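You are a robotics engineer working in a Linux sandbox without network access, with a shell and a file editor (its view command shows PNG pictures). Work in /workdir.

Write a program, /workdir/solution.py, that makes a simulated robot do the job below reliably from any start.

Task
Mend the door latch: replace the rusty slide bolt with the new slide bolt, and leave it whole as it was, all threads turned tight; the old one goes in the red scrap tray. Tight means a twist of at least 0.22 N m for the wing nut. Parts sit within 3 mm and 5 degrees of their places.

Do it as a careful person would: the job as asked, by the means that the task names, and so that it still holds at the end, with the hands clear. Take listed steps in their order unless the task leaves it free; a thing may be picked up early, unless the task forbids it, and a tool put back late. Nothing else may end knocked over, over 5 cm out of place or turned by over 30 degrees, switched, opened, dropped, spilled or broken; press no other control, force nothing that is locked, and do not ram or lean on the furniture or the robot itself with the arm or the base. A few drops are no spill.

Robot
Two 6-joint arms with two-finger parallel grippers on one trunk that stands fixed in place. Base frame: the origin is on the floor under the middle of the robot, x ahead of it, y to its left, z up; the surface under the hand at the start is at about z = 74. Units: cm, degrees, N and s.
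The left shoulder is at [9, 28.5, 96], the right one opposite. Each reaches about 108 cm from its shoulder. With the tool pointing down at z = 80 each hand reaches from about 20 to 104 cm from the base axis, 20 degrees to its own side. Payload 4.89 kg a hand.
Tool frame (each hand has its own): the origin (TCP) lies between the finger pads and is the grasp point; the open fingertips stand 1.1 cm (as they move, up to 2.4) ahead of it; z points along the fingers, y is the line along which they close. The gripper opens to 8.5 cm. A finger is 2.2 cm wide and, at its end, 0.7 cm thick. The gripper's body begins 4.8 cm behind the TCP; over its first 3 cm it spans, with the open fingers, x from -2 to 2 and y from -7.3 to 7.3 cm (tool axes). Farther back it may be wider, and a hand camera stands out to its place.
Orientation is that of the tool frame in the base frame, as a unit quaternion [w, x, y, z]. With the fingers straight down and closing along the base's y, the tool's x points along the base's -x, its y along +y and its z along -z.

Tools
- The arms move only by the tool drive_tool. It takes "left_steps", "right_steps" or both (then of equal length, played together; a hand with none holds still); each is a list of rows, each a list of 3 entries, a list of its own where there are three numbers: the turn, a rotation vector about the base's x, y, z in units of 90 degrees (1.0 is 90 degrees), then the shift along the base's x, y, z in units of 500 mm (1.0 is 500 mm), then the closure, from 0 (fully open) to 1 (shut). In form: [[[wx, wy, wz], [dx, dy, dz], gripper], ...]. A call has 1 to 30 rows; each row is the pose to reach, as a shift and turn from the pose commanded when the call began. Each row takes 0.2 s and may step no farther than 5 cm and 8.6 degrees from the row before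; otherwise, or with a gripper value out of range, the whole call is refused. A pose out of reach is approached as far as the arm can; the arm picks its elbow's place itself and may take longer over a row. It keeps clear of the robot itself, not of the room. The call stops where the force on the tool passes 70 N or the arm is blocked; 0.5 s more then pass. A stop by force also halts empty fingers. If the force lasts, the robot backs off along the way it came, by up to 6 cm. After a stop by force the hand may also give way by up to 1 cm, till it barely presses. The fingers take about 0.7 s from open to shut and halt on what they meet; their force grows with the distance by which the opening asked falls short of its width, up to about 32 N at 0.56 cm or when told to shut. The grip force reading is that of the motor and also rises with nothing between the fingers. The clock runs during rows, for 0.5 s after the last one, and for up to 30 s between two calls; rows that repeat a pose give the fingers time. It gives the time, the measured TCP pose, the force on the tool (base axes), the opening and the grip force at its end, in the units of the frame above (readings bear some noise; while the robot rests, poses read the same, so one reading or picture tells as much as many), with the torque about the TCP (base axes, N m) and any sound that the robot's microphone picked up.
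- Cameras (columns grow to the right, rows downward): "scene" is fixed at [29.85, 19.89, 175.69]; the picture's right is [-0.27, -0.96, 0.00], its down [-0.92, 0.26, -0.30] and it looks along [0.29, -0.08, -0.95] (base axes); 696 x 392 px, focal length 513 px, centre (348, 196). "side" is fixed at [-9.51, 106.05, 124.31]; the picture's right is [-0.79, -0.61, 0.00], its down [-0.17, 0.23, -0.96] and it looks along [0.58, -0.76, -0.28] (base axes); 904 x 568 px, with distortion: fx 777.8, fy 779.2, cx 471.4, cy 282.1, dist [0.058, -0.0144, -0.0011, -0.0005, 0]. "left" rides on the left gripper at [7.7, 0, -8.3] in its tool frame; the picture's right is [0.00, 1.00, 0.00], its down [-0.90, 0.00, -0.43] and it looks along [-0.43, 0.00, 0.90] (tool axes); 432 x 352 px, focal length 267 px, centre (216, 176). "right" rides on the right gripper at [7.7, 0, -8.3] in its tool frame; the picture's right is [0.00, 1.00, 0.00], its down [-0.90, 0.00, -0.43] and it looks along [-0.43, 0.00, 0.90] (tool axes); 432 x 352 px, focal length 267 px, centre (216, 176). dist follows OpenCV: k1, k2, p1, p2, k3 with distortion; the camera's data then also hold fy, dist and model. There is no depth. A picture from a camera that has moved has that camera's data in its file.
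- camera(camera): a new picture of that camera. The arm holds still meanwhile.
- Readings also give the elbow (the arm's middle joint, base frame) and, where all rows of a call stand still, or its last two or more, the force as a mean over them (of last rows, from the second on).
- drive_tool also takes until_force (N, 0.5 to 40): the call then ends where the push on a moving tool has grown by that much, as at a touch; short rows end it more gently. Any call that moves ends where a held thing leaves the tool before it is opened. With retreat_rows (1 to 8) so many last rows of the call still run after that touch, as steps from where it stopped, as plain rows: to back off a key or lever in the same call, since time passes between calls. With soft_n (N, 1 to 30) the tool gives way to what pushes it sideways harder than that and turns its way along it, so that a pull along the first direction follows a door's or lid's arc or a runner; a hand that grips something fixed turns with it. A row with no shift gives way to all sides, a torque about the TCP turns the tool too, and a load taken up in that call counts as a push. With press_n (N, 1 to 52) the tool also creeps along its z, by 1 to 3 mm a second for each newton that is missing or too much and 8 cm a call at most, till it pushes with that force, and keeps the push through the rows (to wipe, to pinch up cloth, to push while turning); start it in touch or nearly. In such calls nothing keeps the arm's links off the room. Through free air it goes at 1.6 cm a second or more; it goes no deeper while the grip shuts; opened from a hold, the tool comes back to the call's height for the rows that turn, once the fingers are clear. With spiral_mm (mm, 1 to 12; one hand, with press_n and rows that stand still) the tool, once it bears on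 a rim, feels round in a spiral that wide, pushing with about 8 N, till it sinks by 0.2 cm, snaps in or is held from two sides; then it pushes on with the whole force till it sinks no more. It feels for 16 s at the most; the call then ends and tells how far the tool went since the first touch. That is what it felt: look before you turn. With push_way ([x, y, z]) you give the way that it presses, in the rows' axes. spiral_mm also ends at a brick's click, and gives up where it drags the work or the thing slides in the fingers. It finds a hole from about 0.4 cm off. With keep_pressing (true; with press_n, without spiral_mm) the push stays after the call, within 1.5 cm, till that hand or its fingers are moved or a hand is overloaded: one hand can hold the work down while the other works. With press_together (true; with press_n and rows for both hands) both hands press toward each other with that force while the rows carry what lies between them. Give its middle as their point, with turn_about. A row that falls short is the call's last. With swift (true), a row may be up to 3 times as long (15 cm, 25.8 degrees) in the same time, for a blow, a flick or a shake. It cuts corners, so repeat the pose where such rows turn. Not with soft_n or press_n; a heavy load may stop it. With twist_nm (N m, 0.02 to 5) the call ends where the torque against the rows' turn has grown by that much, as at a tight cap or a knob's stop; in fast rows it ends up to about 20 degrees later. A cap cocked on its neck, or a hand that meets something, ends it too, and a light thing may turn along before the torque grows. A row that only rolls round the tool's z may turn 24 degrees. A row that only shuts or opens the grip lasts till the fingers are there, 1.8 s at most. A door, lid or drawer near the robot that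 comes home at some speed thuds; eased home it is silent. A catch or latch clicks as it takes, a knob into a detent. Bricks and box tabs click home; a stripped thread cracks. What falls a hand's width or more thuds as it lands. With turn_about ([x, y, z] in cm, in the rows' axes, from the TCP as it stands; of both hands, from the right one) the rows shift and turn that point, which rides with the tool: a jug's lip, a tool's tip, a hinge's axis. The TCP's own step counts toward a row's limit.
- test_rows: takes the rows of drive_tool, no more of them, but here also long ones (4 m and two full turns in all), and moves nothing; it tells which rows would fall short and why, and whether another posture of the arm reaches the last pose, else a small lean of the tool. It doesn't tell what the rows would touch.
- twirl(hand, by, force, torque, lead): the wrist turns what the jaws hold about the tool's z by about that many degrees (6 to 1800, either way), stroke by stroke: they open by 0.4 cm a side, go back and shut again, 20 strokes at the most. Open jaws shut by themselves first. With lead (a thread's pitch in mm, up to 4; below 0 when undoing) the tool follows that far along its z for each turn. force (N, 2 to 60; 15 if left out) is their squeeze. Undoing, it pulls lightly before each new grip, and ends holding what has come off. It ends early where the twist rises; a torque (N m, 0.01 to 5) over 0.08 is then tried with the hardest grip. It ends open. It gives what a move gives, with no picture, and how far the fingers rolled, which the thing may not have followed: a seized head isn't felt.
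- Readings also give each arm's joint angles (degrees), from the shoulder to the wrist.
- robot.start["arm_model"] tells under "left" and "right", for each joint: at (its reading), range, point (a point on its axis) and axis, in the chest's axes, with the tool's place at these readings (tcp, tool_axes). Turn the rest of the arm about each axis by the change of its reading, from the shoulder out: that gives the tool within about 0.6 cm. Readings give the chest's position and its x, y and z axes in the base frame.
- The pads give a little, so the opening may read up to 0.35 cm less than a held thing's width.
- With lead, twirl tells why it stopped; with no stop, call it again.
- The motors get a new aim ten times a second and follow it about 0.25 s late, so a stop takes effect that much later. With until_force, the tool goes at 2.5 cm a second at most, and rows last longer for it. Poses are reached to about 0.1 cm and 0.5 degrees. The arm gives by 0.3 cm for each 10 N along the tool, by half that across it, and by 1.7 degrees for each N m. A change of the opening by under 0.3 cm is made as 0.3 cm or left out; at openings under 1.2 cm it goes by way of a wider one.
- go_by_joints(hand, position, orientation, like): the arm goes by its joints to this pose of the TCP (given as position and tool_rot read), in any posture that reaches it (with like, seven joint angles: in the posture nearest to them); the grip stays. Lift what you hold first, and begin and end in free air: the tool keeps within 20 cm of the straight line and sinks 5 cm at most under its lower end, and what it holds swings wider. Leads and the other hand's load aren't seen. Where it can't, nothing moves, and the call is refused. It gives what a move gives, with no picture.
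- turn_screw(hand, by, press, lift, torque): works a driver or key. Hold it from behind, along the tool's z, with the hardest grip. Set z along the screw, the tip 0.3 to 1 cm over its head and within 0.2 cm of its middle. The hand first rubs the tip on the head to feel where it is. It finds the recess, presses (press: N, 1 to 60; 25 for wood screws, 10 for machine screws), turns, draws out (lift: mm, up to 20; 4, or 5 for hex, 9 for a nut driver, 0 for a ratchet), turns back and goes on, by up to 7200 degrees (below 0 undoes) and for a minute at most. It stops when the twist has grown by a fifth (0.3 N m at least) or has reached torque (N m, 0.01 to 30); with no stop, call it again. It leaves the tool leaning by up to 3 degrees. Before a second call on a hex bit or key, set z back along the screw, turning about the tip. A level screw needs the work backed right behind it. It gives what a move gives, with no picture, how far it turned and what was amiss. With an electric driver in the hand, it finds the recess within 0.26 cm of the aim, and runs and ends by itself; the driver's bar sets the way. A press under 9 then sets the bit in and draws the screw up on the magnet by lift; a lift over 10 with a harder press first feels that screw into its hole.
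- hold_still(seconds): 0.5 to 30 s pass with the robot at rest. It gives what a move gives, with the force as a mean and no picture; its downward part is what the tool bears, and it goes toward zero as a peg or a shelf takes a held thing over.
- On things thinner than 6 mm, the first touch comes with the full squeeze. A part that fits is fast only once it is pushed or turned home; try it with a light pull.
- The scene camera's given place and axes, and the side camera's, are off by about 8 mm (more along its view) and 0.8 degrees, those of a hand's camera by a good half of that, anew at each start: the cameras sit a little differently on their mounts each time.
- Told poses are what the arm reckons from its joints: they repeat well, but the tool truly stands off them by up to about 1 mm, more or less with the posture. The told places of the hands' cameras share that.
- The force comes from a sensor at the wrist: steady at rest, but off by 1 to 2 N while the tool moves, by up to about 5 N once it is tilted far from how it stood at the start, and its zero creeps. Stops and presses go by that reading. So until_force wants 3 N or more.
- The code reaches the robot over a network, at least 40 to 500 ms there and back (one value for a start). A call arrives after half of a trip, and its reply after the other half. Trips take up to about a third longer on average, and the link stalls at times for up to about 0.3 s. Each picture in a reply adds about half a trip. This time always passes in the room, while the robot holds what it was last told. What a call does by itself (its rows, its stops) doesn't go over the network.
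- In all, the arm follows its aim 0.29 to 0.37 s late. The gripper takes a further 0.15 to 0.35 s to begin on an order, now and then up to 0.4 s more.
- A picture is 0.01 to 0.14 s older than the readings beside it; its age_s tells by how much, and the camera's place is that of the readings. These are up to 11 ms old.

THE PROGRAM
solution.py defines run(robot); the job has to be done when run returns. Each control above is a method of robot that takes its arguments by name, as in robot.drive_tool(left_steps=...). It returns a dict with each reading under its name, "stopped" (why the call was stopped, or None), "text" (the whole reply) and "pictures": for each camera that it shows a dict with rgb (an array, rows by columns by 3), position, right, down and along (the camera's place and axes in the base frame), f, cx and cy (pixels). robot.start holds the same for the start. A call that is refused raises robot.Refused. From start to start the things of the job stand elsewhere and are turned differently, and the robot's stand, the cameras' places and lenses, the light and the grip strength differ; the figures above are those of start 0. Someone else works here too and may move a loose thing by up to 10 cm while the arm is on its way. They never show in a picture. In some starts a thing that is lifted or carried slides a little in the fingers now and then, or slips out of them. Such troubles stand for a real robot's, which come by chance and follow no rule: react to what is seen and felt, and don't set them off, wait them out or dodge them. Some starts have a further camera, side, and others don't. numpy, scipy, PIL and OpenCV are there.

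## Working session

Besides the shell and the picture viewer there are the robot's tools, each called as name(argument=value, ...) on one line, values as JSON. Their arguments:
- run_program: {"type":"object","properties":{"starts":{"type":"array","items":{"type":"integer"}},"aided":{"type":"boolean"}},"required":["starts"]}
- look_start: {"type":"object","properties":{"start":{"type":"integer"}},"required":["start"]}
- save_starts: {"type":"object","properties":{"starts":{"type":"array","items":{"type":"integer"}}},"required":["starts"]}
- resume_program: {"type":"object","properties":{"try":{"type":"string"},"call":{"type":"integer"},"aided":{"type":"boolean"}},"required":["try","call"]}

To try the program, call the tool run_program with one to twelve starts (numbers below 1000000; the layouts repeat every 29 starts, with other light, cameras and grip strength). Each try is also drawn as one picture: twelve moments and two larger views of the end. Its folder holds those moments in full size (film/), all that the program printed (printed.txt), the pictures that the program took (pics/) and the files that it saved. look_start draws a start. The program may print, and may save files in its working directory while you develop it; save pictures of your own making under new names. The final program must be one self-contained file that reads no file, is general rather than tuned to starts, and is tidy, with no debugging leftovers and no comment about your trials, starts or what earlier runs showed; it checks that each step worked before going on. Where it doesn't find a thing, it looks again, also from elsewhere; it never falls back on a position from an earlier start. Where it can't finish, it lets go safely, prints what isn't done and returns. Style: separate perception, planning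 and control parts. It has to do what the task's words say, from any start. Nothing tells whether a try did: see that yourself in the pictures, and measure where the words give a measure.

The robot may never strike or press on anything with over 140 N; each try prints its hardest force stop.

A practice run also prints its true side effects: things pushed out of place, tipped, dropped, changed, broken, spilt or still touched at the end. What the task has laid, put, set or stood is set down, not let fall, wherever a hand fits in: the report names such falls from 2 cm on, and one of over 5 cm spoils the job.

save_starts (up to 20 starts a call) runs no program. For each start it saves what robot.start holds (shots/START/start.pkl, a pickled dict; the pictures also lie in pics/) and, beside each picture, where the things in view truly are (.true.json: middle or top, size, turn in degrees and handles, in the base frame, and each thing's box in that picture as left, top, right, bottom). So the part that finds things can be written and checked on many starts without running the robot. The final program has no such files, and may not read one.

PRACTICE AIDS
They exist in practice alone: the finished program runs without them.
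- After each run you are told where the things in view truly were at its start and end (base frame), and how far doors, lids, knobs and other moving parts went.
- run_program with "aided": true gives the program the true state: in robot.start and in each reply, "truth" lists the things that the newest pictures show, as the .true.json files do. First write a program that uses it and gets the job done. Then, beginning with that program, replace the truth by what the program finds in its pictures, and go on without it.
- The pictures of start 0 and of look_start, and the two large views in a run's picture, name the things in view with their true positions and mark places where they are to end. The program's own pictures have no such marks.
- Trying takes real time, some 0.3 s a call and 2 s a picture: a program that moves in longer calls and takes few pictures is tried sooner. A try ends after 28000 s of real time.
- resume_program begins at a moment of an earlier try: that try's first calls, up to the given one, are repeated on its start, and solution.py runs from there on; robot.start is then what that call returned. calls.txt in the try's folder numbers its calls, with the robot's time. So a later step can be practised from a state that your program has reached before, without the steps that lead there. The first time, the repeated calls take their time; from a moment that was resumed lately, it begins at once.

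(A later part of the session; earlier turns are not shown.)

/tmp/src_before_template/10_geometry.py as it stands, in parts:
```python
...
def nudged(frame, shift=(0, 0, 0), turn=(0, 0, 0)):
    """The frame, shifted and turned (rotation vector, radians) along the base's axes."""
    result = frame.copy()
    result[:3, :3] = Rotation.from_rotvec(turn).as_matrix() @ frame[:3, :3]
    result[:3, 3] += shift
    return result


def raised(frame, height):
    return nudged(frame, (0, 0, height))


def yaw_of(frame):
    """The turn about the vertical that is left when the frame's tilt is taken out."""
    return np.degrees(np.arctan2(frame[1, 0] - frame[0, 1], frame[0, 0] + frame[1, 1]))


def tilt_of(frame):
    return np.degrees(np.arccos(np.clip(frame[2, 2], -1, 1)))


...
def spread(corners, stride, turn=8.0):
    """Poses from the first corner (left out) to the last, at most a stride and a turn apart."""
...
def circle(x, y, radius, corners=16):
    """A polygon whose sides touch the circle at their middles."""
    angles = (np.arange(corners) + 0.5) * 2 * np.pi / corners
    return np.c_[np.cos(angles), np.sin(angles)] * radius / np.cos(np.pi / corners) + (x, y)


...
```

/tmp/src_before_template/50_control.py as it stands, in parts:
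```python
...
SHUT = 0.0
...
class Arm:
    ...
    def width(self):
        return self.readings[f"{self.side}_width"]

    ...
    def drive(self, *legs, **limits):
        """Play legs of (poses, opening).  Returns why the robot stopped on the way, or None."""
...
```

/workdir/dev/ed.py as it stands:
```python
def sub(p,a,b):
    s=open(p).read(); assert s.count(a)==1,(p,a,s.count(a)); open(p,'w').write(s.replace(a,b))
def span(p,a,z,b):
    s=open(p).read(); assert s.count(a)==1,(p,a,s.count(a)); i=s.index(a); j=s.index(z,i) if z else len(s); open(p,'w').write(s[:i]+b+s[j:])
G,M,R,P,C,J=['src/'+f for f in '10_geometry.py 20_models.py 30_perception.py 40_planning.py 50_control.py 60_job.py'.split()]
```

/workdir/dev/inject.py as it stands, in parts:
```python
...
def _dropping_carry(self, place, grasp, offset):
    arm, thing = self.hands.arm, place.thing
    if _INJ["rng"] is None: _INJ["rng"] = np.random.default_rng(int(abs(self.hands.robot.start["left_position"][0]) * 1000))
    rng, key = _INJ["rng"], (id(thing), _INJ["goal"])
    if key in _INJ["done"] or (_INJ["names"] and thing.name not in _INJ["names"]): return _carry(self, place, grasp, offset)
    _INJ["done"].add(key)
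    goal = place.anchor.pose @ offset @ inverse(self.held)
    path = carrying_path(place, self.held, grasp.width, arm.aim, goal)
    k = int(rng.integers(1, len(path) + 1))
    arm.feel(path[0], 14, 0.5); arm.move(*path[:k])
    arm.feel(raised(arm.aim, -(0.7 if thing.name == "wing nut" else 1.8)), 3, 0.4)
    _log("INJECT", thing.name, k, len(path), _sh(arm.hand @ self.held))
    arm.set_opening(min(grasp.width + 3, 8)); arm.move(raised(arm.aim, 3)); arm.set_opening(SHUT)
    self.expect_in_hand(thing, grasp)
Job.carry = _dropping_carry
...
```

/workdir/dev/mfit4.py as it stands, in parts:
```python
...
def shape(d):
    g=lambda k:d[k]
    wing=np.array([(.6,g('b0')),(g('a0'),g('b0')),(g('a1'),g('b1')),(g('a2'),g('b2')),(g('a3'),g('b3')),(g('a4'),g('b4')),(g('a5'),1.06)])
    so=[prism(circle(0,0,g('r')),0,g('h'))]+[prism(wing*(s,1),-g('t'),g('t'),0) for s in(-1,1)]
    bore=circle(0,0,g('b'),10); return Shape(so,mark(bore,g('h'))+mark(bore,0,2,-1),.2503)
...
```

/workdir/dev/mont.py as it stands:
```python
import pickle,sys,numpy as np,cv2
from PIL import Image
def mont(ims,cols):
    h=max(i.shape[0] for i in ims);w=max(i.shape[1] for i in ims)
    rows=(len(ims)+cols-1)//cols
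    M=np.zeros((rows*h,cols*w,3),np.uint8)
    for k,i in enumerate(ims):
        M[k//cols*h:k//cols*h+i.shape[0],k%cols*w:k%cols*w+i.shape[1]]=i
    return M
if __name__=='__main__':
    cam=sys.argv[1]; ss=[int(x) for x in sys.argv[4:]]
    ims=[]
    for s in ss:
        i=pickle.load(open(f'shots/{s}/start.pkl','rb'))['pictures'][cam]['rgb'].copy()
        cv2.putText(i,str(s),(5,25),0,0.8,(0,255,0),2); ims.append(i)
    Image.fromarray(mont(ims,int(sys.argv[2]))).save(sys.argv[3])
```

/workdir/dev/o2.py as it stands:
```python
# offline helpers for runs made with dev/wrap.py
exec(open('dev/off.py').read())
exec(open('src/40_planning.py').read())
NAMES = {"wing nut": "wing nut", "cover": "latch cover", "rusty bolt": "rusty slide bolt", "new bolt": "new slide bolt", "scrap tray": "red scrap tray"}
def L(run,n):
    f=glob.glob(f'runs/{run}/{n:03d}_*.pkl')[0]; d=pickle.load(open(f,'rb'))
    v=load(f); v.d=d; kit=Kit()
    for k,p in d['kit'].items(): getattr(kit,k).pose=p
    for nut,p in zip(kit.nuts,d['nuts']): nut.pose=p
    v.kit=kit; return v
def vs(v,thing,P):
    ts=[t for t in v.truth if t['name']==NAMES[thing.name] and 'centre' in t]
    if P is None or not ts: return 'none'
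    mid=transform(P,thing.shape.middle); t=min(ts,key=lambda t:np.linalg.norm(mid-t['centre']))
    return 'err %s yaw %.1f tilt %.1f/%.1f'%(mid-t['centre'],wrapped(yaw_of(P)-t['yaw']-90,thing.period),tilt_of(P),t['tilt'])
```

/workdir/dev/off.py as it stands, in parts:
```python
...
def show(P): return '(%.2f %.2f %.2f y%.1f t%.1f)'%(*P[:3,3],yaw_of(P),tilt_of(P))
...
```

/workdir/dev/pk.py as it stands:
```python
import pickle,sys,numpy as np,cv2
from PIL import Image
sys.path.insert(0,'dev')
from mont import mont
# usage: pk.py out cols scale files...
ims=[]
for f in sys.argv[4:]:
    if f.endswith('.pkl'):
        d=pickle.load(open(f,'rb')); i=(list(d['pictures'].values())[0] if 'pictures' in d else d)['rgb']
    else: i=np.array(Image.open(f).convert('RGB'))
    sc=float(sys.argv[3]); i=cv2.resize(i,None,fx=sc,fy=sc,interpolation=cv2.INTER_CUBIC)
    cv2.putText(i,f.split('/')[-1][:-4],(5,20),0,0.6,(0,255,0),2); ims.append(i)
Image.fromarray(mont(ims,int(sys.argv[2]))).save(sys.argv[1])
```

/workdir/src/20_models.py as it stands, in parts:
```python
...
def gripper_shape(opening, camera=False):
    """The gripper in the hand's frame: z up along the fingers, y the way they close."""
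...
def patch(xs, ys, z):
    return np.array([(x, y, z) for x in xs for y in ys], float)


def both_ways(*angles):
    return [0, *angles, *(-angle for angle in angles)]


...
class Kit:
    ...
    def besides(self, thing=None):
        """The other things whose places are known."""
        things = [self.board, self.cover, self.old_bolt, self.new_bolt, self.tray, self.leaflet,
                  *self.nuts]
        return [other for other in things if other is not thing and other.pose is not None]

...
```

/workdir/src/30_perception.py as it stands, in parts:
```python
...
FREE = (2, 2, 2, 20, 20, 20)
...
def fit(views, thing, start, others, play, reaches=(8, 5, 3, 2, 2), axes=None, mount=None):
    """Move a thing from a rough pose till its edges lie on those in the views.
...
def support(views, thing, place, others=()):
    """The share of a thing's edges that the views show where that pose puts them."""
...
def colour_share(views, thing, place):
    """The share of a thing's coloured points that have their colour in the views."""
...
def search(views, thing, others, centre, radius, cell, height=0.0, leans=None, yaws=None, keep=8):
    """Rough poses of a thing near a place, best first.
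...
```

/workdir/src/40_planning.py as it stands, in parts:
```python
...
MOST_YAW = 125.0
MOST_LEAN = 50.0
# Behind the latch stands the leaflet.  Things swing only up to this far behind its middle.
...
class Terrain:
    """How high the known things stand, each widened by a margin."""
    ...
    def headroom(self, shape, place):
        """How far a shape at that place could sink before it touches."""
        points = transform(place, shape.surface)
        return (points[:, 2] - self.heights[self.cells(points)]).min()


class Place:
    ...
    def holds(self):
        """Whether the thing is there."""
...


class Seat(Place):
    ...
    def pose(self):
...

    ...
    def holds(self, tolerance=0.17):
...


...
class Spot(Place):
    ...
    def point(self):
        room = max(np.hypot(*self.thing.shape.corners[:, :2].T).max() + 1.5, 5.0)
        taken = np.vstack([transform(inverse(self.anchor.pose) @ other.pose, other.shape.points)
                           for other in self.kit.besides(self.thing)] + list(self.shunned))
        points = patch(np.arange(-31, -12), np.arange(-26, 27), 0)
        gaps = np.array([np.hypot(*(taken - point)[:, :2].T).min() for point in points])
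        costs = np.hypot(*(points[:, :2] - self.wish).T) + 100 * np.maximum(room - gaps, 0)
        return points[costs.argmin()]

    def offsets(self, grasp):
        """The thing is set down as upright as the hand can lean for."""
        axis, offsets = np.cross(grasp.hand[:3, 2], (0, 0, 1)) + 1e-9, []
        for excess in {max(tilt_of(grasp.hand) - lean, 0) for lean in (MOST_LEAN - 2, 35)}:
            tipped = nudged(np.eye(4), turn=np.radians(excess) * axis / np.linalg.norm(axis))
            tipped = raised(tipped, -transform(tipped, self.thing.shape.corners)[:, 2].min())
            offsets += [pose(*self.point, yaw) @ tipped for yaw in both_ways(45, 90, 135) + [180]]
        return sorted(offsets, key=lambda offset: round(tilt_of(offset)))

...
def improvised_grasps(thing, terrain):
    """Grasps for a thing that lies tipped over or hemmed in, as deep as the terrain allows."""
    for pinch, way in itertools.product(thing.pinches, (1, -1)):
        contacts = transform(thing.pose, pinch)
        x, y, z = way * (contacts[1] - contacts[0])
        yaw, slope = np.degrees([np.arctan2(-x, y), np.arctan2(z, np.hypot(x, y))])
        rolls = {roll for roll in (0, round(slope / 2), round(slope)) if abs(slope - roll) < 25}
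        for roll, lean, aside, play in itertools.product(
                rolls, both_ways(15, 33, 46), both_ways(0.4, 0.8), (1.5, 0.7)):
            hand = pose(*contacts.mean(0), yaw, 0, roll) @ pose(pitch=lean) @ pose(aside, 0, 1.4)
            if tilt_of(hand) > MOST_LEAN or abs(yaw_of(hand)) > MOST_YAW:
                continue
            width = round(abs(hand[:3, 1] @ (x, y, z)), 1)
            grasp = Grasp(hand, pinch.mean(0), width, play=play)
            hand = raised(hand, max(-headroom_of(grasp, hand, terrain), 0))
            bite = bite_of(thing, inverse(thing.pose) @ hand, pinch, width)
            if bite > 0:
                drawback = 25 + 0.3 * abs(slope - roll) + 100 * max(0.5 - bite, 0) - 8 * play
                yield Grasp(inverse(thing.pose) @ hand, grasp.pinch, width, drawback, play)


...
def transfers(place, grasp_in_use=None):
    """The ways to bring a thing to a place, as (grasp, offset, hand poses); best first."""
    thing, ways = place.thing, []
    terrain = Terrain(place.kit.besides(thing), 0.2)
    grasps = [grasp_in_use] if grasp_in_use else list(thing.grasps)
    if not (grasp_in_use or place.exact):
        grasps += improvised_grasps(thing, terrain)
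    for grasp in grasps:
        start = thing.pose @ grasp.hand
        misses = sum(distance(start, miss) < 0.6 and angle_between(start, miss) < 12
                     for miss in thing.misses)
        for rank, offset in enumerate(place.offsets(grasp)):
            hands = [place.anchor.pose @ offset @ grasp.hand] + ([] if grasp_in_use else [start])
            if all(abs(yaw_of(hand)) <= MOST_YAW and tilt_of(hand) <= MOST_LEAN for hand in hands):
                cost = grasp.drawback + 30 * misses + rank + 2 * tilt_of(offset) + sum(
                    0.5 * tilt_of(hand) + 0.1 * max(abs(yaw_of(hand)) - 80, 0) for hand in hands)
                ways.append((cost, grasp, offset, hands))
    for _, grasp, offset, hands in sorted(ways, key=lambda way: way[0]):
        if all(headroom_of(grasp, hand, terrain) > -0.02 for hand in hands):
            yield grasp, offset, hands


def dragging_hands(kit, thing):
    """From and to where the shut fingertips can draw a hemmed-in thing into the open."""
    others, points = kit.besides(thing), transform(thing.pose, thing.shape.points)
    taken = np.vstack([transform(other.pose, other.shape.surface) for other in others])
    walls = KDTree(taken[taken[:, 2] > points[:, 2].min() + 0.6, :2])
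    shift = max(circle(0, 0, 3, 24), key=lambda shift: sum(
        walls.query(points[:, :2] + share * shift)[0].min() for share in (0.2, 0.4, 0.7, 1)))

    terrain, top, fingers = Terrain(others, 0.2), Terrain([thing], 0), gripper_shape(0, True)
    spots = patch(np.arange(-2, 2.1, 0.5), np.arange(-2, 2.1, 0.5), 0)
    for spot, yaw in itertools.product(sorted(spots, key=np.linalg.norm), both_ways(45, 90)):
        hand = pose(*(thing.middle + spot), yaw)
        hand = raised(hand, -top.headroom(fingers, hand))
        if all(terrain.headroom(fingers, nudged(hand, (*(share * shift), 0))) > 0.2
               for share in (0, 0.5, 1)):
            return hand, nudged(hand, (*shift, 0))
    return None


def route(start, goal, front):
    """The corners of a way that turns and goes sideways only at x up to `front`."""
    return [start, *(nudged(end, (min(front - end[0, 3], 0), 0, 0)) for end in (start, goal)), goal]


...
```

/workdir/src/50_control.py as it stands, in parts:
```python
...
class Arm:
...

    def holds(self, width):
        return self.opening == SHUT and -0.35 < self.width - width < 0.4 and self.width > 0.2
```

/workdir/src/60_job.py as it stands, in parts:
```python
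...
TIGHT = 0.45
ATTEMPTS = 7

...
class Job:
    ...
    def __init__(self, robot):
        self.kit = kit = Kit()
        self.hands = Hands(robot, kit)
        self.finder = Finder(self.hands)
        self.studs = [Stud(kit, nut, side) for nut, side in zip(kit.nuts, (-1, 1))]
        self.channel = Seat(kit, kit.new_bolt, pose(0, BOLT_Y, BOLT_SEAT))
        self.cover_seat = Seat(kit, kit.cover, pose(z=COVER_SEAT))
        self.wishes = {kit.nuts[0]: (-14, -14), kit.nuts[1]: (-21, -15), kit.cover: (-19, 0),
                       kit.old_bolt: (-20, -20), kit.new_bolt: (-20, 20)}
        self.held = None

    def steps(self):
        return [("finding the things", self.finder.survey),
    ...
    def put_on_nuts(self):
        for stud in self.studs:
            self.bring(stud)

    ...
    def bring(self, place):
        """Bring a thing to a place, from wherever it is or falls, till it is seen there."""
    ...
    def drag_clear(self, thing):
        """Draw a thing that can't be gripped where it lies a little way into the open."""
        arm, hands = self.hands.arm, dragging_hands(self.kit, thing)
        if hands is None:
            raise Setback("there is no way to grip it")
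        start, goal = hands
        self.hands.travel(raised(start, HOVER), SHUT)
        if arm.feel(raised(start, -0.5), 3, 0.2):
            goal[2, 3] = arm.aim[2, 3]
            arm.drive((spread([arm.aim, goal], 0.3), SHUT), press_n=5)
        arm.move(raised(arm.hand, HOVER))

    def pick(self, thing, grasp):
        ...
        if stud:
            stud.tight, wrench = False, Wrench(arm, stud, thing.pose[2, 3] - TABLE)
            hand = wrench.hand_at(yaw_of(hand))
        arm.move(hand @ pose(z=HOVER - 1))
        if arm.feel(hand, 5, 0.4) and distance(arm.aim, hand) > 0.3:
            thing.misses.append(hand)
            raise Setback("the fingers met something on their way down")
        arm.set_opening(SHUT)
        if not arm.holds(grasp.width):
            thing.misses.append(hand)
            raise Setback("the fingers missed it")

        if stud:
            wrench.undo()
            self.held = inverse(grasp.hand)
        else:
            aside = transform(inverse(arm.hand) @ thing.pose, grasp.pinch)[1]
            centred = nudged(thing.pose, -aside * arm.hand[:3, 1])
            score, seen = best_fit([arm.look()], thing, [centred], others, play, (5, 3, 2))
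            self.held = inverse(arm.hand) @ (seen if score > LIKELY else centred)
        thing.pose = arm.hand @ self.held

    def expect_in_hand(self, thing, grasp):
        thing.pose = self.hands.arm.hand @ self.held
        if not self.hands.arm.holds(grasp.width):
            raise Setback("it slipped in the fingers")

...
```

```bash
cd /workdir; cat > /tmp/t9.py <<'E'
import sys,glob,re
for d in sorted(glob.glob(f'runs/{sys.argv[1]}_start*')):
    L=[re.sub(r' cpu.*','',l.strip()) for l in open(d+'/log.txt')]
    for i,l in enumerate(L):
        m=re.search(r'plan Spot wing nut -> \(.(\w+)., .\((.*?)\)., (?:np.float64\()?([\d.]+)\)?, .\((.*?)\)',l)
        if not m: continue
        loc=next(x for x in L[i::-1] if '] locate wing nut' in x); t=float(re.search(r' t(\S+)\)',loc)[1])
        if t<60: continue
        out='%s %s t%.0f g%s'%(d[-3:],l[:l.index(']')+1],t,m[3])
        for x in L[i+1:]:
            if 'feel<pick' in x or 'set_opening<pick' in x:
                mm=re.search(r'\((\S+) (\S+) (\S+) y(\S+) t(\S+)\) w(\S+) F \[(.*?)\]',x); out+=' | %s z%.2f t%s w%s Fz%s%s'%('feel' if 'feel<' in x else 'shut',float(mm[3])-74,mm[5],mm[6],mm[7].split()[-1],' STOP' if 'feel<' in x and ('touch' in x or 'force' in x.split('] M')[-1]) else '')
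            if '<carry' in x or '<put' in x: out+=' '+re.search(r' w(\S+) F',x)[1]
            if 'raised' in x: out+=' '+x.split('Setback')[-1]; break
            if '] put ' in x: out+=' ok'; break
        print(out)
E
python3 /tmp/t9.py 017
```

```text
320 [207 344] t122 g4.1 | feel z2.43 t32.9 w5.60 Fz-0.2 | shut z2.48 t32.9 w4.16 Fz0. 4.16 4.16 4.16 4.16 ok
321 [262 436] t90 g3.9 | feel z2.44 t32.8 w4.60 Fz0.1 | shut z2.64 t32.8 w0.00 Fz1.1 ('the fingers missed it')
321 [287 467] t91 g1.9 | feel z2.69 t45.8 w2.56 Fz3. | shut z2.82 t45.9 w1.12 Fz6. ('the fingers missed it')
321 [304 490] t90 g1.9 | feel z2.68 t46.0 w2.60 Fz3.2 | shut z2.82 t46.2 w1.12 Fz6.6 ('the fingers missed it')
321 [328 520] t91 g4.1 | feel z3.09 t48.7 w4.84 Fz2.8 | shut z3.44 t49.2 w1.12 Fz5.2 ('the fingers missed it')
321 [346 546] t89 g1.9 | feel z2.73 t45.8 w2.64 Fz3.6 | shut z2.83 t45.9 w1.12 Fz6.4 ('the fingers missed it')
321 [363 570] t90 g1.9 | feel z2.70 t46.0 w2.60 Fz3. | shut z2.81 t46.1 w1.12 Fz6.1 ('the fingers missed it')
321 [387 601] t92 g1.9 | feel z2.74 t33.2 w2.64 Fz-1.8 | shut z2.77 t33.2 w1.64 Fz-0.6 1.64 1.64 1.64 1.64 ok
321 [456 700] t91 g4.1 | feel z5.25 t48.9 w5.60 Fz0.9 | shut z5.27 t48.9 w4.16 Fz1. 4.16 4.16 4.16 4.16 ok
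322 [446 777] t116 g4.1 | feel z4.94 t15.5 w5.60 Fz1.8 | shut z4.96 t15.5 w4.16 Fz1. 1.73 ('it slipped in the fingers')
322 [473 819] t90 g4.0 | feel z5.13 t17.9 w5.53 Fz0.5 | shut z5.15 t17.9 w4.16 Fz0.6 4.16 4.12 4.12 4.12 ok
322 [496 860] t93 g4.0 | feel z2.42 t33.2 w4.68 Fz-1.4 | shut z2.51 t33.3 w4.03 Fz2.4 2.68 ('it slipped in the fingers')
322 [516 896] t92 g3.9 | feel z2.44 t33.0 w5.44 Fz-0.7 | shut z2.48 t33.0 w4.03 Fz2. 1.04 ('it slipped in the fingers')
323 [503 769] t90 g3.9 | feel z2.29 t46.0 w5.40 Fz0.1 | shut z2.51 t46.1 w0.00 Fz5.8 ('the fingers missed it')
323 [528 807] t90 g3.9 | feel z2.30 t46.0 w5.37 Fz2.6 | shut z2.50 t46.3 w0.00 Fz8.4 ('the fingers missed it')
323 [553 844] t88 g4.0 | feel z2.75 t17.1 w5.52 Fz0.4 | shut z2.83 t17.1 w4.17 Fz3.4 4.17 4.17 4.17 4.17 ok
324 [151 247] t163 g4.1 ('it is no longer where it was')
324 [164 264] t164 g4.1 ('it is no longer where it was')
324 [177 281] t163 g4.1 | feel z4.16 t45.8 w5.60 Fz4.4 | shut z4.17 t45.9 w4.16 Fz4.2 4.16 4.16 4.16 4.16 ok
324 [200 317] t121 g4.1 | feel z2.45 t32.8 w5.63 Fz2.8 | shut z2.46 t32.8 w4.16 Fz2.7 4.16 1.63 ('it slipped in the fingers')
324 [228 356] t99 g3.8 | feel z2.18 t0.3 w5.31 Fz0.3 | shut z2.26 t0.3 w4.03 Fz3.4 4.03 4.03 4.03 2.91 ('it slipped in the fingers')
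324 [297 402] t124 g4.1 | feel z2.37 t15.2 w5.63 Fz0.2 | shut z2.47 t15.2 w4.16 Fz-0.1 4.16 4.16 4.16 4.16 ok
324 [320 444] t124 g4.1 | feel z2.29 t45.6 w5.63 Fz-0.2 | shut z2.35 t45.9 w4.16 Fz3.9 3.07 ('it slipped in the fingers')
325 [150 286] t92 g3.9 | feel z4.29 t14.9 w5.44 Fz0.7 STOP ('the fingers met something on their way down')
325 [165 307] t88 g4.1 | feel z3.04 t21.0 w5.63 Fz-1.3 | shut z3.92 t21.2 w0.00 Fz5.6 ('the fingers missed it')
325 [183 335] t88 g4.1 | feel z3.10 t36.0 w5.60 Fz-1.1 | shut z3.12 t36.1 w4.13 Fz0. 0.64 ('it slipped in the fingers')
325 [211 380] t93 g4.0 | feel z2.55 t8.0 w5.47 Fz-0.5 | shut z2.63 t7.7 w4.16 Fz2.1 4.16 4.16 4.16 4.16 ok
325 [306 538] t144 g4.1 | feel z4.47 t48.7 w5.60 Fz0.8 | shut z4.47 t48.9 w4.16 Fz3.8 4.16 4.16 4.16 4.16 ok
325 [403 714] t88 g4.1 | feel z2.93 t47.5 w5.60 Fz-2.6 | shut z2.95 t47.4 w4.13 Fz-2.5 4.13 0.83 ('it slipped in the fingers')
325 [511 895] t122 g4.1 | feel z2.40 t33.0 w5.60 Fz1.8 | shut z2.53 t33.1 w4.16 Fz3.9 4.16 4.16 4.16 4.16 ok
326 [153 268] t89 g1.9 | feel z5.34 t32.8 w2.55 Fz0.1 | shut z5.39 t32.8 w1.07 Fz1.6 ('the fingers missed it')
326 [170 293] t92 g1.9 | feel z5.45 t15.2 w2.60 Fz0.8 | shut z5.54 t15.5 w1.12 Fz0.9 ('the fingers missed it')
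326 [187 319] t89 g1.9 | feel z5.18 t45.9 w2.60 Fz-1.9 | shut z5.20 t45.9 w1.12 Fz-1.2 ('the fingers missed it')
326 [204 345] t90 g1.9 | feel z5.39 t33.0 w2.55 Fz-0.4 | shut z5.44 t33.1 w1.07 Fz1.9 ('the fingers missed it')
326 [228 379] t97 g1.9 | feel z5.19 t33.7 w2.65 Fz-0.4 | shut z5.25 t33.7 w1.48 Fz0.6 ('the fingers missed it')
326 [249 410] t87 g1.9 | feel z5.41 t15.2 w2.55 Fz-0.5 | shut z5.58 t15.7 w1.12 Fz1.5 ('the fingers missed it')
326 [266 436] t94 g1.9 | feel z5.43 t15.4 w2.65 Fz1.1 | shut z5.46 t15.5 w1.60 Fz2.4 1.60 1.55 1.55 1.55 ok
327 [199 382] t87 g4.0 | feel z5.28 t16.0 w5.48 Fz2.5 | shut z5.69 t16.0 w2.80 Fz10.5 ('the fingers missed it')
328 [240 375] t90 g3.9 | feel z2.34 t45.9 w5.39 Fz-0.7 | shut z2.43 t46.1 w0.00 Fz4.7 ('the fingers missed it')
328 [265 410] t90 g3.9 | feel z2.29 t46.1 w5.39 Fz-2.4 | shut z2.42 t46.2 w0.00 Fz-1.1 ('the fingers missed it')
328 [289 442] t88 g3.9 | feel z2.33 t45.9 w5.39 Fz4.2 | shut z2.40 t46.0 w0.00 Fz7.1 ('the fingers missed it')
329 [224 373] t92 g3.9 | feel z2.41 t33.1 w5.40 Fz1.2 | shut z2.50 t33.1 w4.03 Fz3.8 0.36 ('it slipped in the fingers')
329 [289 465] t95 g4.0 | feel z2.47 t33.2 w5.53 Fz0.8 | shut z2.52 t33.2 w4.03 Fz2.5 1.60 1.60 ('it slipped in the fingers')
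329 [345 545] t90 g3.9 | feel z2.41 t33.2 w5.40 Fz1.2 | shut z2.51 t33.2 w4.03 Fz3.3 0.36 ('it slipped in the fingers')
329 [428 667] t92 g3.9 | feel z2.44 t33.2 w5.40 Fz1. | shut z2.53 t33.2 w4.00 Fz2.8 0.00 ('it slipped in the fingers')
329 [454 704] t93 g3.9 | feel z2.46 t32.9 w5.36 Fz0.6 | shut z2.51 t33.0 w4.03 Fz3.3 2.92 ('it slipped in the fingers')
329 [501 768] t97 g4.0 | feel z2.43 t32.8 w5.53 Fz0.8 | shut z2.49 t33.0 w4.03 Fz2.6 0.36 ('it slipped in the fingers')
330 [179 298] t92 g3.9 | feel z2.40 t32.9 w5.36 Fz0.2 | shut z2.63 t33.1 w0.35 Fz3.6 ('the fingers missed it')
330 [204 330] t95 g3.9 | feel z2.45 t32.9 w5.41 Fz0.5 | shut z2.61 t33.3 w0.00 Fz4.8 ('the fingers missed it')
330 [292 455] t88 g4.1 | feel z5.40 t22.4 w5.57 Fz1.4 | shut z5.76 t22.3 w1.28 Fz7.6 ('the fingers missed it')
330 [309 480] t91 g4.1 | feel z5.23 t16.8 w5.60 Fz0.4 | shut z5.74 t16.6 w1.28 Fz9.1 ('the fingers missed it')
330 [326 504] t91 g1.9 | feel z5.39 t14.9 w2.64 Fz2.6 | shut z5.44 t14.8 w1.68 Fz3.7 1.68 1.68 1.68 1.68 ok
330 [357 541] t90 g3.9 | feel z2.44 t33.0 w5.41 Fz0.3 | shut z2.63 t32.8 w0.00 Fz4. ('the fingers missed it')
330 [385 580] t90 g3.9 | feel z2.30 t45.9 w5.44 Fz0.2 | shut z2.48 t46.0 w0.00 Fz0.3 ('the fingers missed it')
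330 [567 812] t142 g4.1 | feel z5.75 t48.2 w5.63 Fz-0.5 | shut z5.74 t48.1 w4.16 Fz-0.5 4.16 4.16 4.16 4.16 ok
331 [216 316] t179 g1.7 | feel z2.74 t46.1 w3.23 Fz1.3 | shut z2.73 t46.1 w1.66 Fz1.5 1.66 0.00 ('it slipped in the fingers')
331 [243 352] t88 g4.0 | feel z2.79 t33.9 w5.47 Fz0.7 | shut z2.81 t33.9 w4.16 Fz0.6 4.16 4.16 4.16 4.16 ok
331 [293 423] t121 g4.1 | feel z2.42 t33.1 w5.60 Fz0.4 | shut z2.48 t33.2 w4.16 Fz2.8 4.16 4.16 4.16 4.16 ok
331 [470 664] t123 g4.1 | feel z2.41 t33.0 w5.60 Fz0.6 | shut z2.48 t33.1 w4.16 Fz3.2 4.16 4.16 4.16 4.16 ok
331 [519 735] t93 g3.9 | feel z6.17 t32.9 w5.41 Fz0.6 | shut z6.36 t33.2 w0.70 Fz5. ('the fingers missed it')
```

```bash
cd /workdir; for s in 325 329 330; do echo == $s; grep -A0 "drag_clear\|locate wing" runs/017_start$s/log.txt | grep -v "travel\|cpu 0.0$" | tail -22 | cut -c1-230; done; tail -50 runs/017_start327/log.txt | grep best_fit | head; ls runs/017_start327 | grep -n confirm | tail -4;  ls runs/017_start328 | grep confirm | tail -2;  ls runs/017_start329 | grep confirm | tail -2; ls runs/017_start331 | grep confirm | tail -2; ls runs/017_start330 | grep confirm | tail -8
```

```text
== 325
--
[431 773]      l feel<drag_clear 23 {'until_force': 3} (59.54 -15.18 78.44 y-44.9 t0.4) w0.00 F [0.2 0.4 1.1] M [-0.04  0.07  0.01] stopped in row 23 (left hand): the force on the tool changed 
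[432 776]      l drag_clear<transfer 11 {'press_n': 5} (56.51 -15.56 77.43 y-44.9 t0.4) w0.00 F [ 0.4  0.5 -0.2] M [-0.06  0.08 -0.02]  
[433 778]      l move<drag_clear 2  (56.51 -15.52 80.40 y-44.9 t0.8) w0.00 F [0.2 0.7 0.2] M [-0.1   0.05 -0.03]  
[434 779]      l move<drag_clear 2  (56.48 -15.59 81.47 y-44.9 t0.4) w0.00 F [ 0.2  0.1 -0.1] M [ 0.    0.06 -0.02]  
[434 779] drag_clear DRAG cpu 0.1
--
[444 791] locate wing nut (59.23 -15.09 75.23 y28.7 t111.6) err [ 0.01 -0.16  0.04] yaw 2.7 truetilt 112.0 cpu 0.1
--
[446 802]      l feel<drag_clear 23 {'until_force': 3} (59.61 -15.25 78.33 y-44.9 t0.3) w0.00 F [0.3 0.  0.6] M [-0.04  0.1   0.  ] stopped in row 23 (left hand): the force on the tool changed 
[447 805]      l drag_clear<transfer 11 {'press_n': 5} (56.75 -16.27 77.29 y-44.9 t0.2) w0.00 F [0.4 1.1 0.4] M [-0.14  0.09  0.01]  
[448 807]      l move<drag_clear 2  (56.75 -16.24 80.28 y-44.9 t0.2) w0.00 F [ 0.8  0.8 -0.3] M [-0.11  0.13 -0.03]  
[449 808]      l move<drag_clear 2  (56.74 -16.24 81.28 y-44.9 t0.2) w0.00 F [0.6 0.5 0.1] M [-0.07  0.12 -0.04]  
[449 808] drag_clear DRAG cpu 0.1
--
[459 820] locate wing nut (58.36 -15.52 74.00 y45.3 t0.0) err [-0.04 -0.12 -0.04] yaw 0.3 truetilt 0.0 cpu 0.5
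--
[482 856] locate wing nut (55.42 -14.12 74.00 y-1.4 t0.0) err [ 0.02 -0.12 -0.04] yaw -0.4 truetilt 0.0 cpu 0.1
--
[509 895] locate wing nut (55.58 -12.93 75.42 y50.3 t121.9) err [-0.01 -0.11  0.16] yaw 1.3 truetilt 123.0 cpu 1.5
--
[534 936] locate wing nut (55.76 -14.18 74.00 y173.0 t0.0) err [-0.04 -0.18 -0.04] yaw -1.0 truetilt 0.0 cpu 0.5
== 329
[661 1034]      r drag_clear<transfer 11 {'press_n': 5} (61.76 -14.02 79.51 y-45.0 t0.4) w0.00 F [1.2 1.  0.9] M [-0.11  0.18  0.05]  
[662 1036]      r move<drag_clear 2  (61.77 -14.01 82.70 y-45.2 t0.7) w0.00 F [ 1.4  1.6 -0.4] M [-0.21  0.21  0.03]  
[663 1037]      r move<drag_clear 2  (61.77 -14.01 83.55 y-45.0 t0.3) w0.00 F [ 1.2  0.2 -0.4] M [-0.01  0.17  0.04]  
[663 1037] drag_clear DRAG cpu 0.1
--
[672 1047] locate wing nut (64.80 -14.77 77.10 y73.4 t89.0) err [-0.04 -0.01  0.02] yaw -18.6 truetilt 90.0 cpu 1.3
--
[674 1059]      r feel<drag_clear 23 {'until_force': 3} (64.76 -13.68 80.30 y-45.0 t0.1) w0.00 F [0.5 1.  1.5] M [-0.13  0.09  0.06] stopped in row 23 (right hand): the force on the tool change 
[675 1062]      r drag_clear<transfer 11 {'press_n': 5} (61.79 -14.14 79.44 y-45.0 t0.1) w0.00 F [1.4 1.5 0. ] M [-0.18  0.23  0.05]  
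[676 1064]      r move<drag_clear 2  (61.82 -14.20 82.57 y-45.0 t0.1) w0.00 F [ 1.4  1.2 -1.2] M [-0.14  0.21  0.03]  
[677 1065]      r move<drag_clear 2  (61.75 -14.04 83.46 y-45.0 t0.1) w0.00 F [ 0.8  1.2 -0.4] M [-0.15  0.11  0.04]  
[677 1065] drag_clear DRAG cpu 0.1
--
[687 1076] locate wing nut (64.74 -14.76 77.06 y73.4 t88.0) err [-0.06 -0.   -0.  ] yaw -15.6 truetilt 90.0 cpu 1.3
--
[689 1089]      r feel<drag_clear 23 {'until_force': 3} (64.78 -13.70 80.31 y-45.0 t0.2) w0.00 F [1.3 1.2 1.1] M [-0.15  0.2   0.06] stopped in row 23 (right hand): the force on the tool change 
[690 1092]      r drag_clear<transfer 11 {'press_n': 5} (61.77 -14.14 79.54 y-45.0 t0.3) w0.00 F [ 1.8  1.2 -0.2] M [-0.14  0.26  0.06]  
[691 1093]      r move<drag_clear 2  (61.81 -14.15 82.71 y-45.0 t0.3) w0.00 F [ 1.7  1.8 -1. ] M [-0.23  0.25  0.04]  
[692 1095]      r move<drag_clear 2  (61.78 -14.15 83.57 y-45.0 t0.3) w0.00 F [ 1.4  2.  -0.7] M [-0.24  0.21  0.03]  
[692 1095] drag_clear DRAG cpu 0.1
--
[701 1105] locate wing nut (64.61 -14.83 77.17 y66.2 t90.3) err [-0.01 -0.08  0.06] yaw -19.8 truetilt 90.0 cpu 1.4
== 330
[486 743]      l move<drag_clear 2  (86.40 3.80 84.62 y0.1 t0.2) w0.00 F [-0.2 -0.9 -1. ] M [ 0.16 -0.02  0.01]  
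[486 743] drag_clear DRAG cpu 0.1
--
[495 752] locate wing nut (84.25 6.31 79.03 y84.0 t122.9) err [0.05 0.03 0.06] yaw 0.0 truetilt 123.0 cpu 0.1
--
[497 762]      l feel<drag_clear 23 {'until_force': 3} (84.14 5.42 82.09 y0.3 t0.2) w0.00 F [-0.3 -1.   0.6] M [ 0.17 -0.06  0.01] stopped in row 23 (left hand): the force on the tool changed 
[498 765]      l drag_clear<transfer 11 {'press_n': 5} (86.54 3.60 80.48 y0.3 t0.2) w0.00 F [-0.6 -1.1 -0.2] M [ 0.18 -0.09  0.04]  
[499 766]      l move<drag_clear 2  (86.56 3.61 82.80 y0.3 t0.2) w0.00 F [-0.2 -0.8 -0.1] M [ 0.13 -0.04 -0.01]  
[500 768]      l move<drag_clear 2  (86.53 3.58 84.51 y0.3 t0.2) w0.00 F [ 0.2 -1.3 -1.4] M [0.21 0.02 0.  ]  
[500 768] drag_clear DRAG cpu 0.1
--
[509 776] locate wing nut (84.24 6.36 79.05 y82.8 t122.6) err [-0.06  0.07  0.08] yaw -1.2 truetilt 123.0 cpu 1.4
--
[511 788]      l feel<drag_clear 23 {'until_force': 3} (84.17 5.49 82.11 y0.1 t0.2) w0.00 F [ 0.1 -0.9  1.9] M [0.13 0.   0.02] stopped in row 23 (left hand): the force on the tool changed 
[512 791]      l drag_clear<transfer 11 {'press_n': 5} (86.51 3.61 81.32 y0.1 t0.2) w0.00 F [-0.6 -0.7  0.2] M [ 0.11 -0.08  0.  ]  
[513 792]      l move<drag_clear 2  (86.51 3.63 84.50 y0.1 t0.2) w0.00 F [ 0.1 -1.4 -0.8] M [ 0.22 -0.01 -0.01]  
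[514 793]      l move<drag_clear 2  (86.51 3.62 85.32 y0.1 t0.2) w0.00 F [ 0.1 -0.9 -1. ] M [ 0.14  0.   -0.01]  
[514 793] drag_clear DRAG cpu 0.1
--
[530 812] locate wing nut (85.21 5.53 79.16 y48.7 t141.6) err [ 0.04 -0.01  0.13] yaw -46.3 truetilt 141.0 cpu 1.5
--
[590 866] locate wing nut (65.16 -4.69 74.87 y89.0 t96.4) err [ 0.06  0.1  -0.05] yaw 17.0 truetilt 90.0 cpu 1.4
[381 686] best_fit   wing nut n0 0.00 None cpu 0.0
[381 686] best_fit   wing nut n8 0.37 (71.82 -29.95 74.89 y89.8 t0.7) cpu 0.1
[381 686] best_fit   wing nut n16 0.28 (79.68 -29.96 76.91 y155.9 t104.0) cpu 0.1
[388 698] best_fit   wing nut n0 0.00 None cpu 0.0
[388 698] best_fit   wing nut n8 0.26 (55.42 20.90 80.14 y159.9 t7.6) cpu 0.1
[388 698] best_fit   wing nut n16 0.11 (53.86 23.52 80.72 y98.8 t121.3) cpu 0.1
[395 709] best_fit   wing nut n0 0.00 None cpu 0.0
[395 709] best_fit   wing nut n8 0.40 (56.45 -25.03 76.62 y0.7 t13.9) cpu 0.1
[395 709] best_fit   wing nut n16 0.22 (52.65 -27.95 78.32 y166.4 t55.5) cpu 0.1
[402 719] best_fit   wing nut n0 0.00 None cpu 0.0
60:060_confirm_r.pkl
61:061_confirm_r.pkl
68:068_confirm_l.pkl
69:069_confirm_l.pkl
082_confirm_r.pkl
083_confirm_r.pkl
141_confirm_r.pkl
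142_confirm_r.pkl
124_confirm_l.pkl
125_confirm_l.pkl
092_confirm_l.pkl
093_confirm_l.pkl
094_confirm_l.pkl
095_confirm_l.pkl
096_confirm_l.pkl
097_confirm_l.pkl
101_confirm_l.pkl
102_confirm_l.pkl
```

```bash
cd /workdir; python3 dev/pk.py v/a.png 4 1.1 runs/017_start327/060* runs/017_start327/061* runs/017_start327/068* runs/017_start327/069* runs/017_start328/082* runs/017_start328/083* runs/017_start329/141* runs/017_start329/142* runs/017_start331/124* runs/017_start331/125* runs/017_start330/094* runs/017_start330/095*; grep -n "best_fit\|recognise" runs/017_start327/log.txt | sed -n '/\[2[5-9][0-9] /p' | head -30 | cut -c1-120
```

```text
303:[256 489] best_fit   wing nut n0 0.00 None cpu 0.0
304:[256 489] best_fit   wing nut n8 0.36 (63.43 -3.01 76.79 y107.4 t18.4) cpu 0.1
305:[256 489] best_fit   wing nut n16 0.51 (63.48 -2.18 77.45 y144.1 t96.2) cpu 0.2
306:[256 489] recognise wing nut (63.48 -2.18 77.45 y144.1 t96.2) cpu 1.4
311:[263 497] best_fit   wing nut n1 0.47 (63.39 -2.27 77.24 y150.7 t90.5) cpu 0.0
312:[263 497] best_fit   wing nut n8 0.27 (63.39 -2.37 76.75 y140.1 t22.8) cpu 0.1
313:[263 497] best_fit   wing nut n16 0.48 (63.39 -2.23 77.34 y147.1 t91.6) cpu 0.2
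314:[263 497] recognise wing nut None cpu 1.5
319:[269 506] best_fit   wing nut n0 0.00 None cpu 0.0
320:[269 506] best_fit   wing nut n8 0.30 (64.17 -2.63 75.49 y86.3 t13.6) cpu 0.1
321:[269 506] best_fit   wing nut n16 0.56 (63.58 -2.23 77.29 y145.0 t91.4) cpu 0.2
322:[269 506] recognise wing nut (63.58 -2.23 77.29 y145.0 t91.4) cpu 1.5
327:[276 514] best_fit   wing nut n1 0.46 (63.38 -2.23 77.27 y150.7 t93.8) cpu 0.0
328:[276 514] best_fit   wing nut n8 0.24 (62.97 -2.97 76.22 y166.3 t18.3) cpu 0.1
329:[276 514] best_fit   wing nut n16 0.48 (63.39 -2.22 77.30 y146.0 t92.8) cpu 0.2
330:[276 514] recognise wing nut None cpu 1.6
336:[283 528] best_fit   wing nut n0 0.00 None cpu 0.0
337:[283 528] best_fit   wing nut n8 0.27 (63.29 -2.87 75.63 y167.2 t9.8) cpu 0.1
338:[283 528] best_fit   wing nut n16 0.44 (63.23 -2.51 77.41 y138.0 t81.2) cpu 0.1
339:[283 528] recognise wing nut None cpu 1.4
344:[289 538] best_fit   wing nut n0 0.00 None cpu 0.0
345:[289 538] best_fit   wing nut n8 0.33 (63.49 -2.62 76.30 y4.1 t7.3) cpu 0.1
346:[289 538] best_fit   wing nut n16 0.51 (62.55 -1.58 75.71 y-140.7 t88.1) cpu 0.2
347:[289 538] recognise wing nut (62.55 -1.58 75.71 y-140.7 t88.1) cpu 1.3
352:[296 547] best_fit   wing nut n1 0.26 (62.81 -1.70 76.52 y-137.5 t84.9) cpu 0.0
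353:[296 547] best_fit   wing nut n8 0.22 (63.10 -2.90 76.28 y165.1 t11.7) cpu 0.1
354:[296 547] best_fit   wing nut n16 0.39 (63.40 -2.26 77.27 y141.4 t87.9) cpu 0.1
355:[296 547] recognise wing nut None cpu 1.3
```

View /workdir/v/a.png

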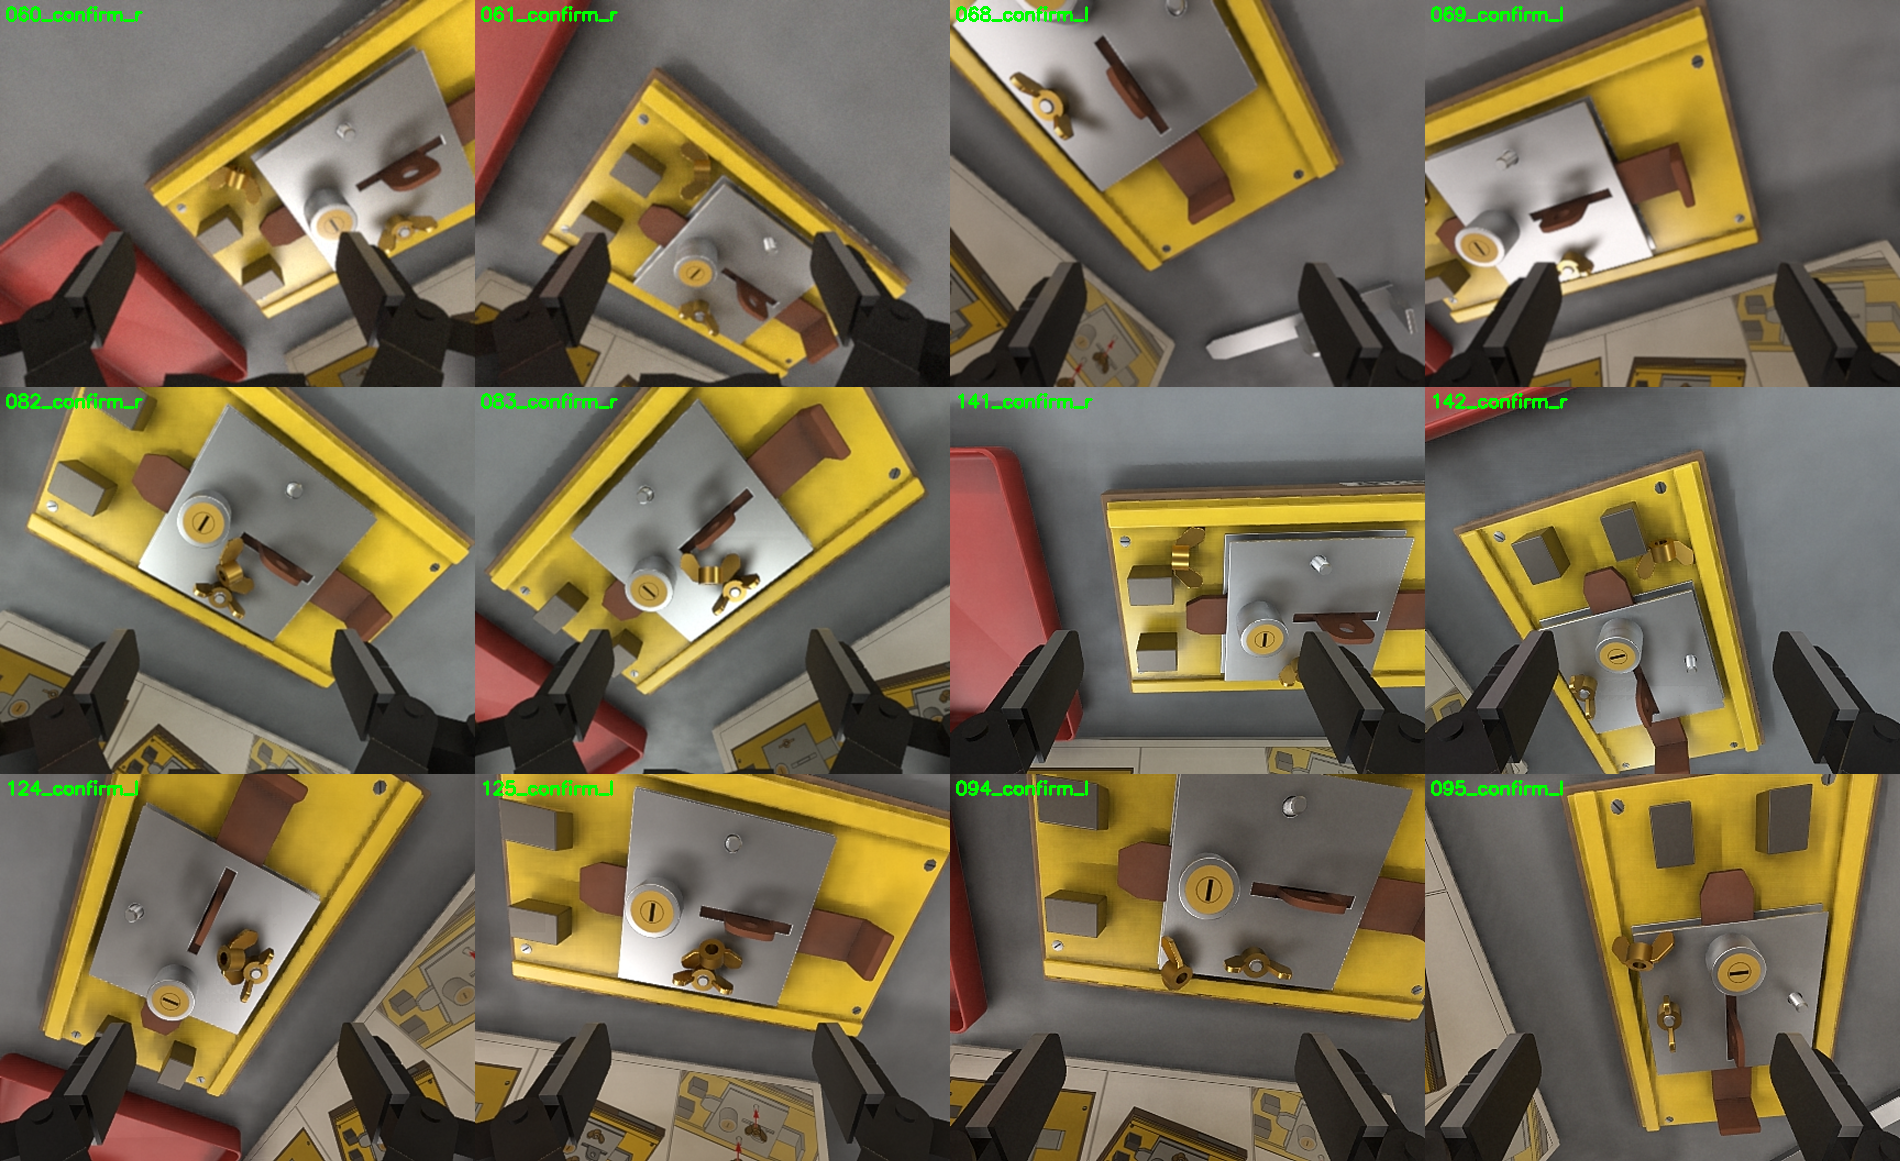

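```bash
cd /workdir; python3 - <<'E'
exec(open('dev/ed.py').read())
# width check
sub(C,'''    def holds(self, width):
        return self.opening == SHUT and -0.35 < self.width - width < 0.4 and self.width > 0.2
''','''    def grips(self, least, most):
        """Whether the fingers are shut on something of that width."""
        return self.opening == SHUT and max(least, 0.2) < self.width < most
''')
sub(J,'''        if not arm.holds(grasp.width):
            thing.misses''','''        if not arm.grips(0, grasp.width + 0.5):
            thing.misses''')
sub(J,'''        thing.pose = arm.hand @ self.held

    def expect_in_hand(self, thing, grasp):
        thing.pose = self.hands.arm.hand @ self.held
        if not self.hands.arm.holds(grasp.width):
''','''        thing.pose, self.held_width = arm.hand @ self.held, arm.width

    def expect_in_hand(self, thing):
        thing.pose = self.hands.arm.hand @ self.held
        if not self.hands.arm.grips(self.held_width - 0.35, self.held_width + 0.35):
''')
s=open(J).read().replace('self.expect_in_hand(thing, grasp)','self.expect_in_hand(thing)'); open(J,'w').write(s)
sub(J,'''        self.held = None

    def steps''','''        self.held, self.held_width = None, 0.0

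    def steps''')
sub(J,'''            arm.drive((spread([arm.aim, goal], 0.3), SHUT), press_n=5)''','''            arm.drive(([arm.aim] * 8 + spread([arm.aim, goal], 0.2), SHUT), press_n=6)''')
sub(J,'ATTEMPTS = 7','ATTEMPTS = 12')
sub(J,'{kit.nuts[0]: (-14, -14), kit.nuts[1]: (-21, -15),','{kit.nuts[0]: (-22, -14), kit.nuts[1]: (-15, -14),')
sub(J,'''        for stud in self.studs:
            self.bring(stud)''','''        for stud in reversed(self.studs):
            self.bring(stud)''')
# planning
sub(P,'MOST_LEAN = 50.0','MOST_LEAN = 60.0')
sub(P,'''        room = max(np.hypot(*self.thing.shape.corners[:, :2].T).max() + 1.5, 5.0)
''','''        room = max(np.hypot(*self.thing.shape.corners[:, :2].T).max() + 1.5,
                   9.0 if tilt_of(self.thing.pose) > 30 else 5.0)
''')
sub(P,'for lean in (MOST_LEAN - 2, 35)}','for lean in (MOST_LEAN - 2, 48, 35)}')
sub(P,'''            if bite > 0:
''','''            if bite > 0.006 * abs(lean):
''')
sub(P,'''                cost = grasp.drawback + 30 * misses + rank + 2 * tilt_of(offset) + sum(
                    0.5 * tilt_of(hand) + 0.1 * max(abs(yaw_of(hand)) - 80, 0) for hand in hands)
''','''                topples = np.interp(tilt_of(offset), (0, 30, 45, 180), (0, 30, 110, 160))
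                cost = grasp.drawback + 30 * misses + rank + topples + sum(
                    0.5 * tilt_of(hand) + 0.1 * max(abs(yaw_of(hand)) - 80, 0) for hand in hands)
''')
span(P,'''    shift = max(circle(0, 0, 3, 24)''','def route(','''    shifts = sorted(circle(0, 0, 3, 16), key=lambda shift: -sum(
        walls.query(points[:, :2] + share * shift)[0].min() for share in (0.2, 0.4, 0.7, 1)))

    terrain, top, fingers = Terrain(others, 0.2), Terrain([thing], 0), gripper_shape(0, True)
    spots = sorted(patch(np.arange(-2, 2.1, 0.5), np.arange(-2, 2.1, 0.5), 0), key=np.linalg.norm)
    for shift, spot, yaw in itertools.product(shifts[:6], spots, both_ways(30, 60, 90)):
        hand = pose(*(thing.middle + spot), yaw)
        hand = raised(hand, -top.headroom(fingers, hand))
        if all(terrain.headroom(fingers, nudged(hand, (*(share * shift), 0))) > 0.1
               for share in (0, 0.5, 1)):
            return hand, nudged(hand, (*shift, 0))
    return None


''')
E
sed -i 's/self.expect_in_hand(thing, grasp)/self.expect_in_hand(thing)/' dev/inject.py
python3 - <<'E'
exec(open('dev/o2.py').read())
run='017_start327'
import os
for n in (58,60,62,64,66):
    vw=[L(run,n),L(run,n+1)]; k=vw[1].kit; th=k.nuts[0]; oth=k.besides(th)
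    st=search(vw,th,oth,(64,-3),10,.3,4,th.leans,keep=16); T=Terrain(oth,0)
    R=sorted([(support(vw,th,P,oth),P) for P in (fit(vw,th,s,oth,FREE) for s in st)],key=lambda e:-e[0])
    print(n,[('%.2f'%s,show(P),'col %.2f'%colour_share(vw,th,P),'h %.2f'%T.headroom(th.shape,P),vs(vw[1],th,P)[:24]) for s,P in R[:2]])
E
```

```text
58 [('0.50', '(62.55 -1.57 75.71 y-141.1 t88.2)', 'col 0.62', 'h -2.60', 'err [-0.97  0.72 -1.36] '), ('0.46', '(63.50 -2.27 77.16 y145.7 t97.3)', 'col 1.00', 'h -0.12', 'err [-0.01  0.04 -0.08] ')]
60 [('0.38', '(63.41 -2.25 77.23 y149.5 t91.7)', 'col 1.00', 'h -0.24', 'err [-0.11  0.03  0.1 ] '), ('0.37', '(63.49 -2.24 77.08 y154.0 t92.4)', 'col 0.88', 'h -0.28', 'err [-0.04  0.04 -0.07] ')]
62 [('0.44', '(63.95 -2.74 75.82 y53.5 t60.9)', 'col 0.83', 'h -1.25', 'err [ 0.67  0.5  -0.76] '), ('0.43', '(64.53 -3.57 77.59 y-126.9 t128.4)', 'col 0.60', 'h -1.49', 'err [-0.29  0.09 -0.17] ')]
64 [('0.59', '(63.50 -2.27 77.03 y160.2 t83.3)', 'col 0.88', 'h -0.25', 'err [-0.01  0.04  0.06] '), ('0.52', '(64.02 -2.19 76.52 y172.3 t88.1)', 'col 0.88', 'h -1.16', 'err [ 0.54  0.13 -0.54] ')]
66 [('0.43', '(63.11 -2.07 76.47 y-163.1 t58.5)', 'col 0.50', 'h -0.71', 'err [-0.38  0.47 -0.08] '), ('0.36', '(63.89 -1.93 76.85 y-146.1 t81.6)', 'col 0.75', 'h -0.86', 'err [ 0.71  0.91 -0.1 ] ')]
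```

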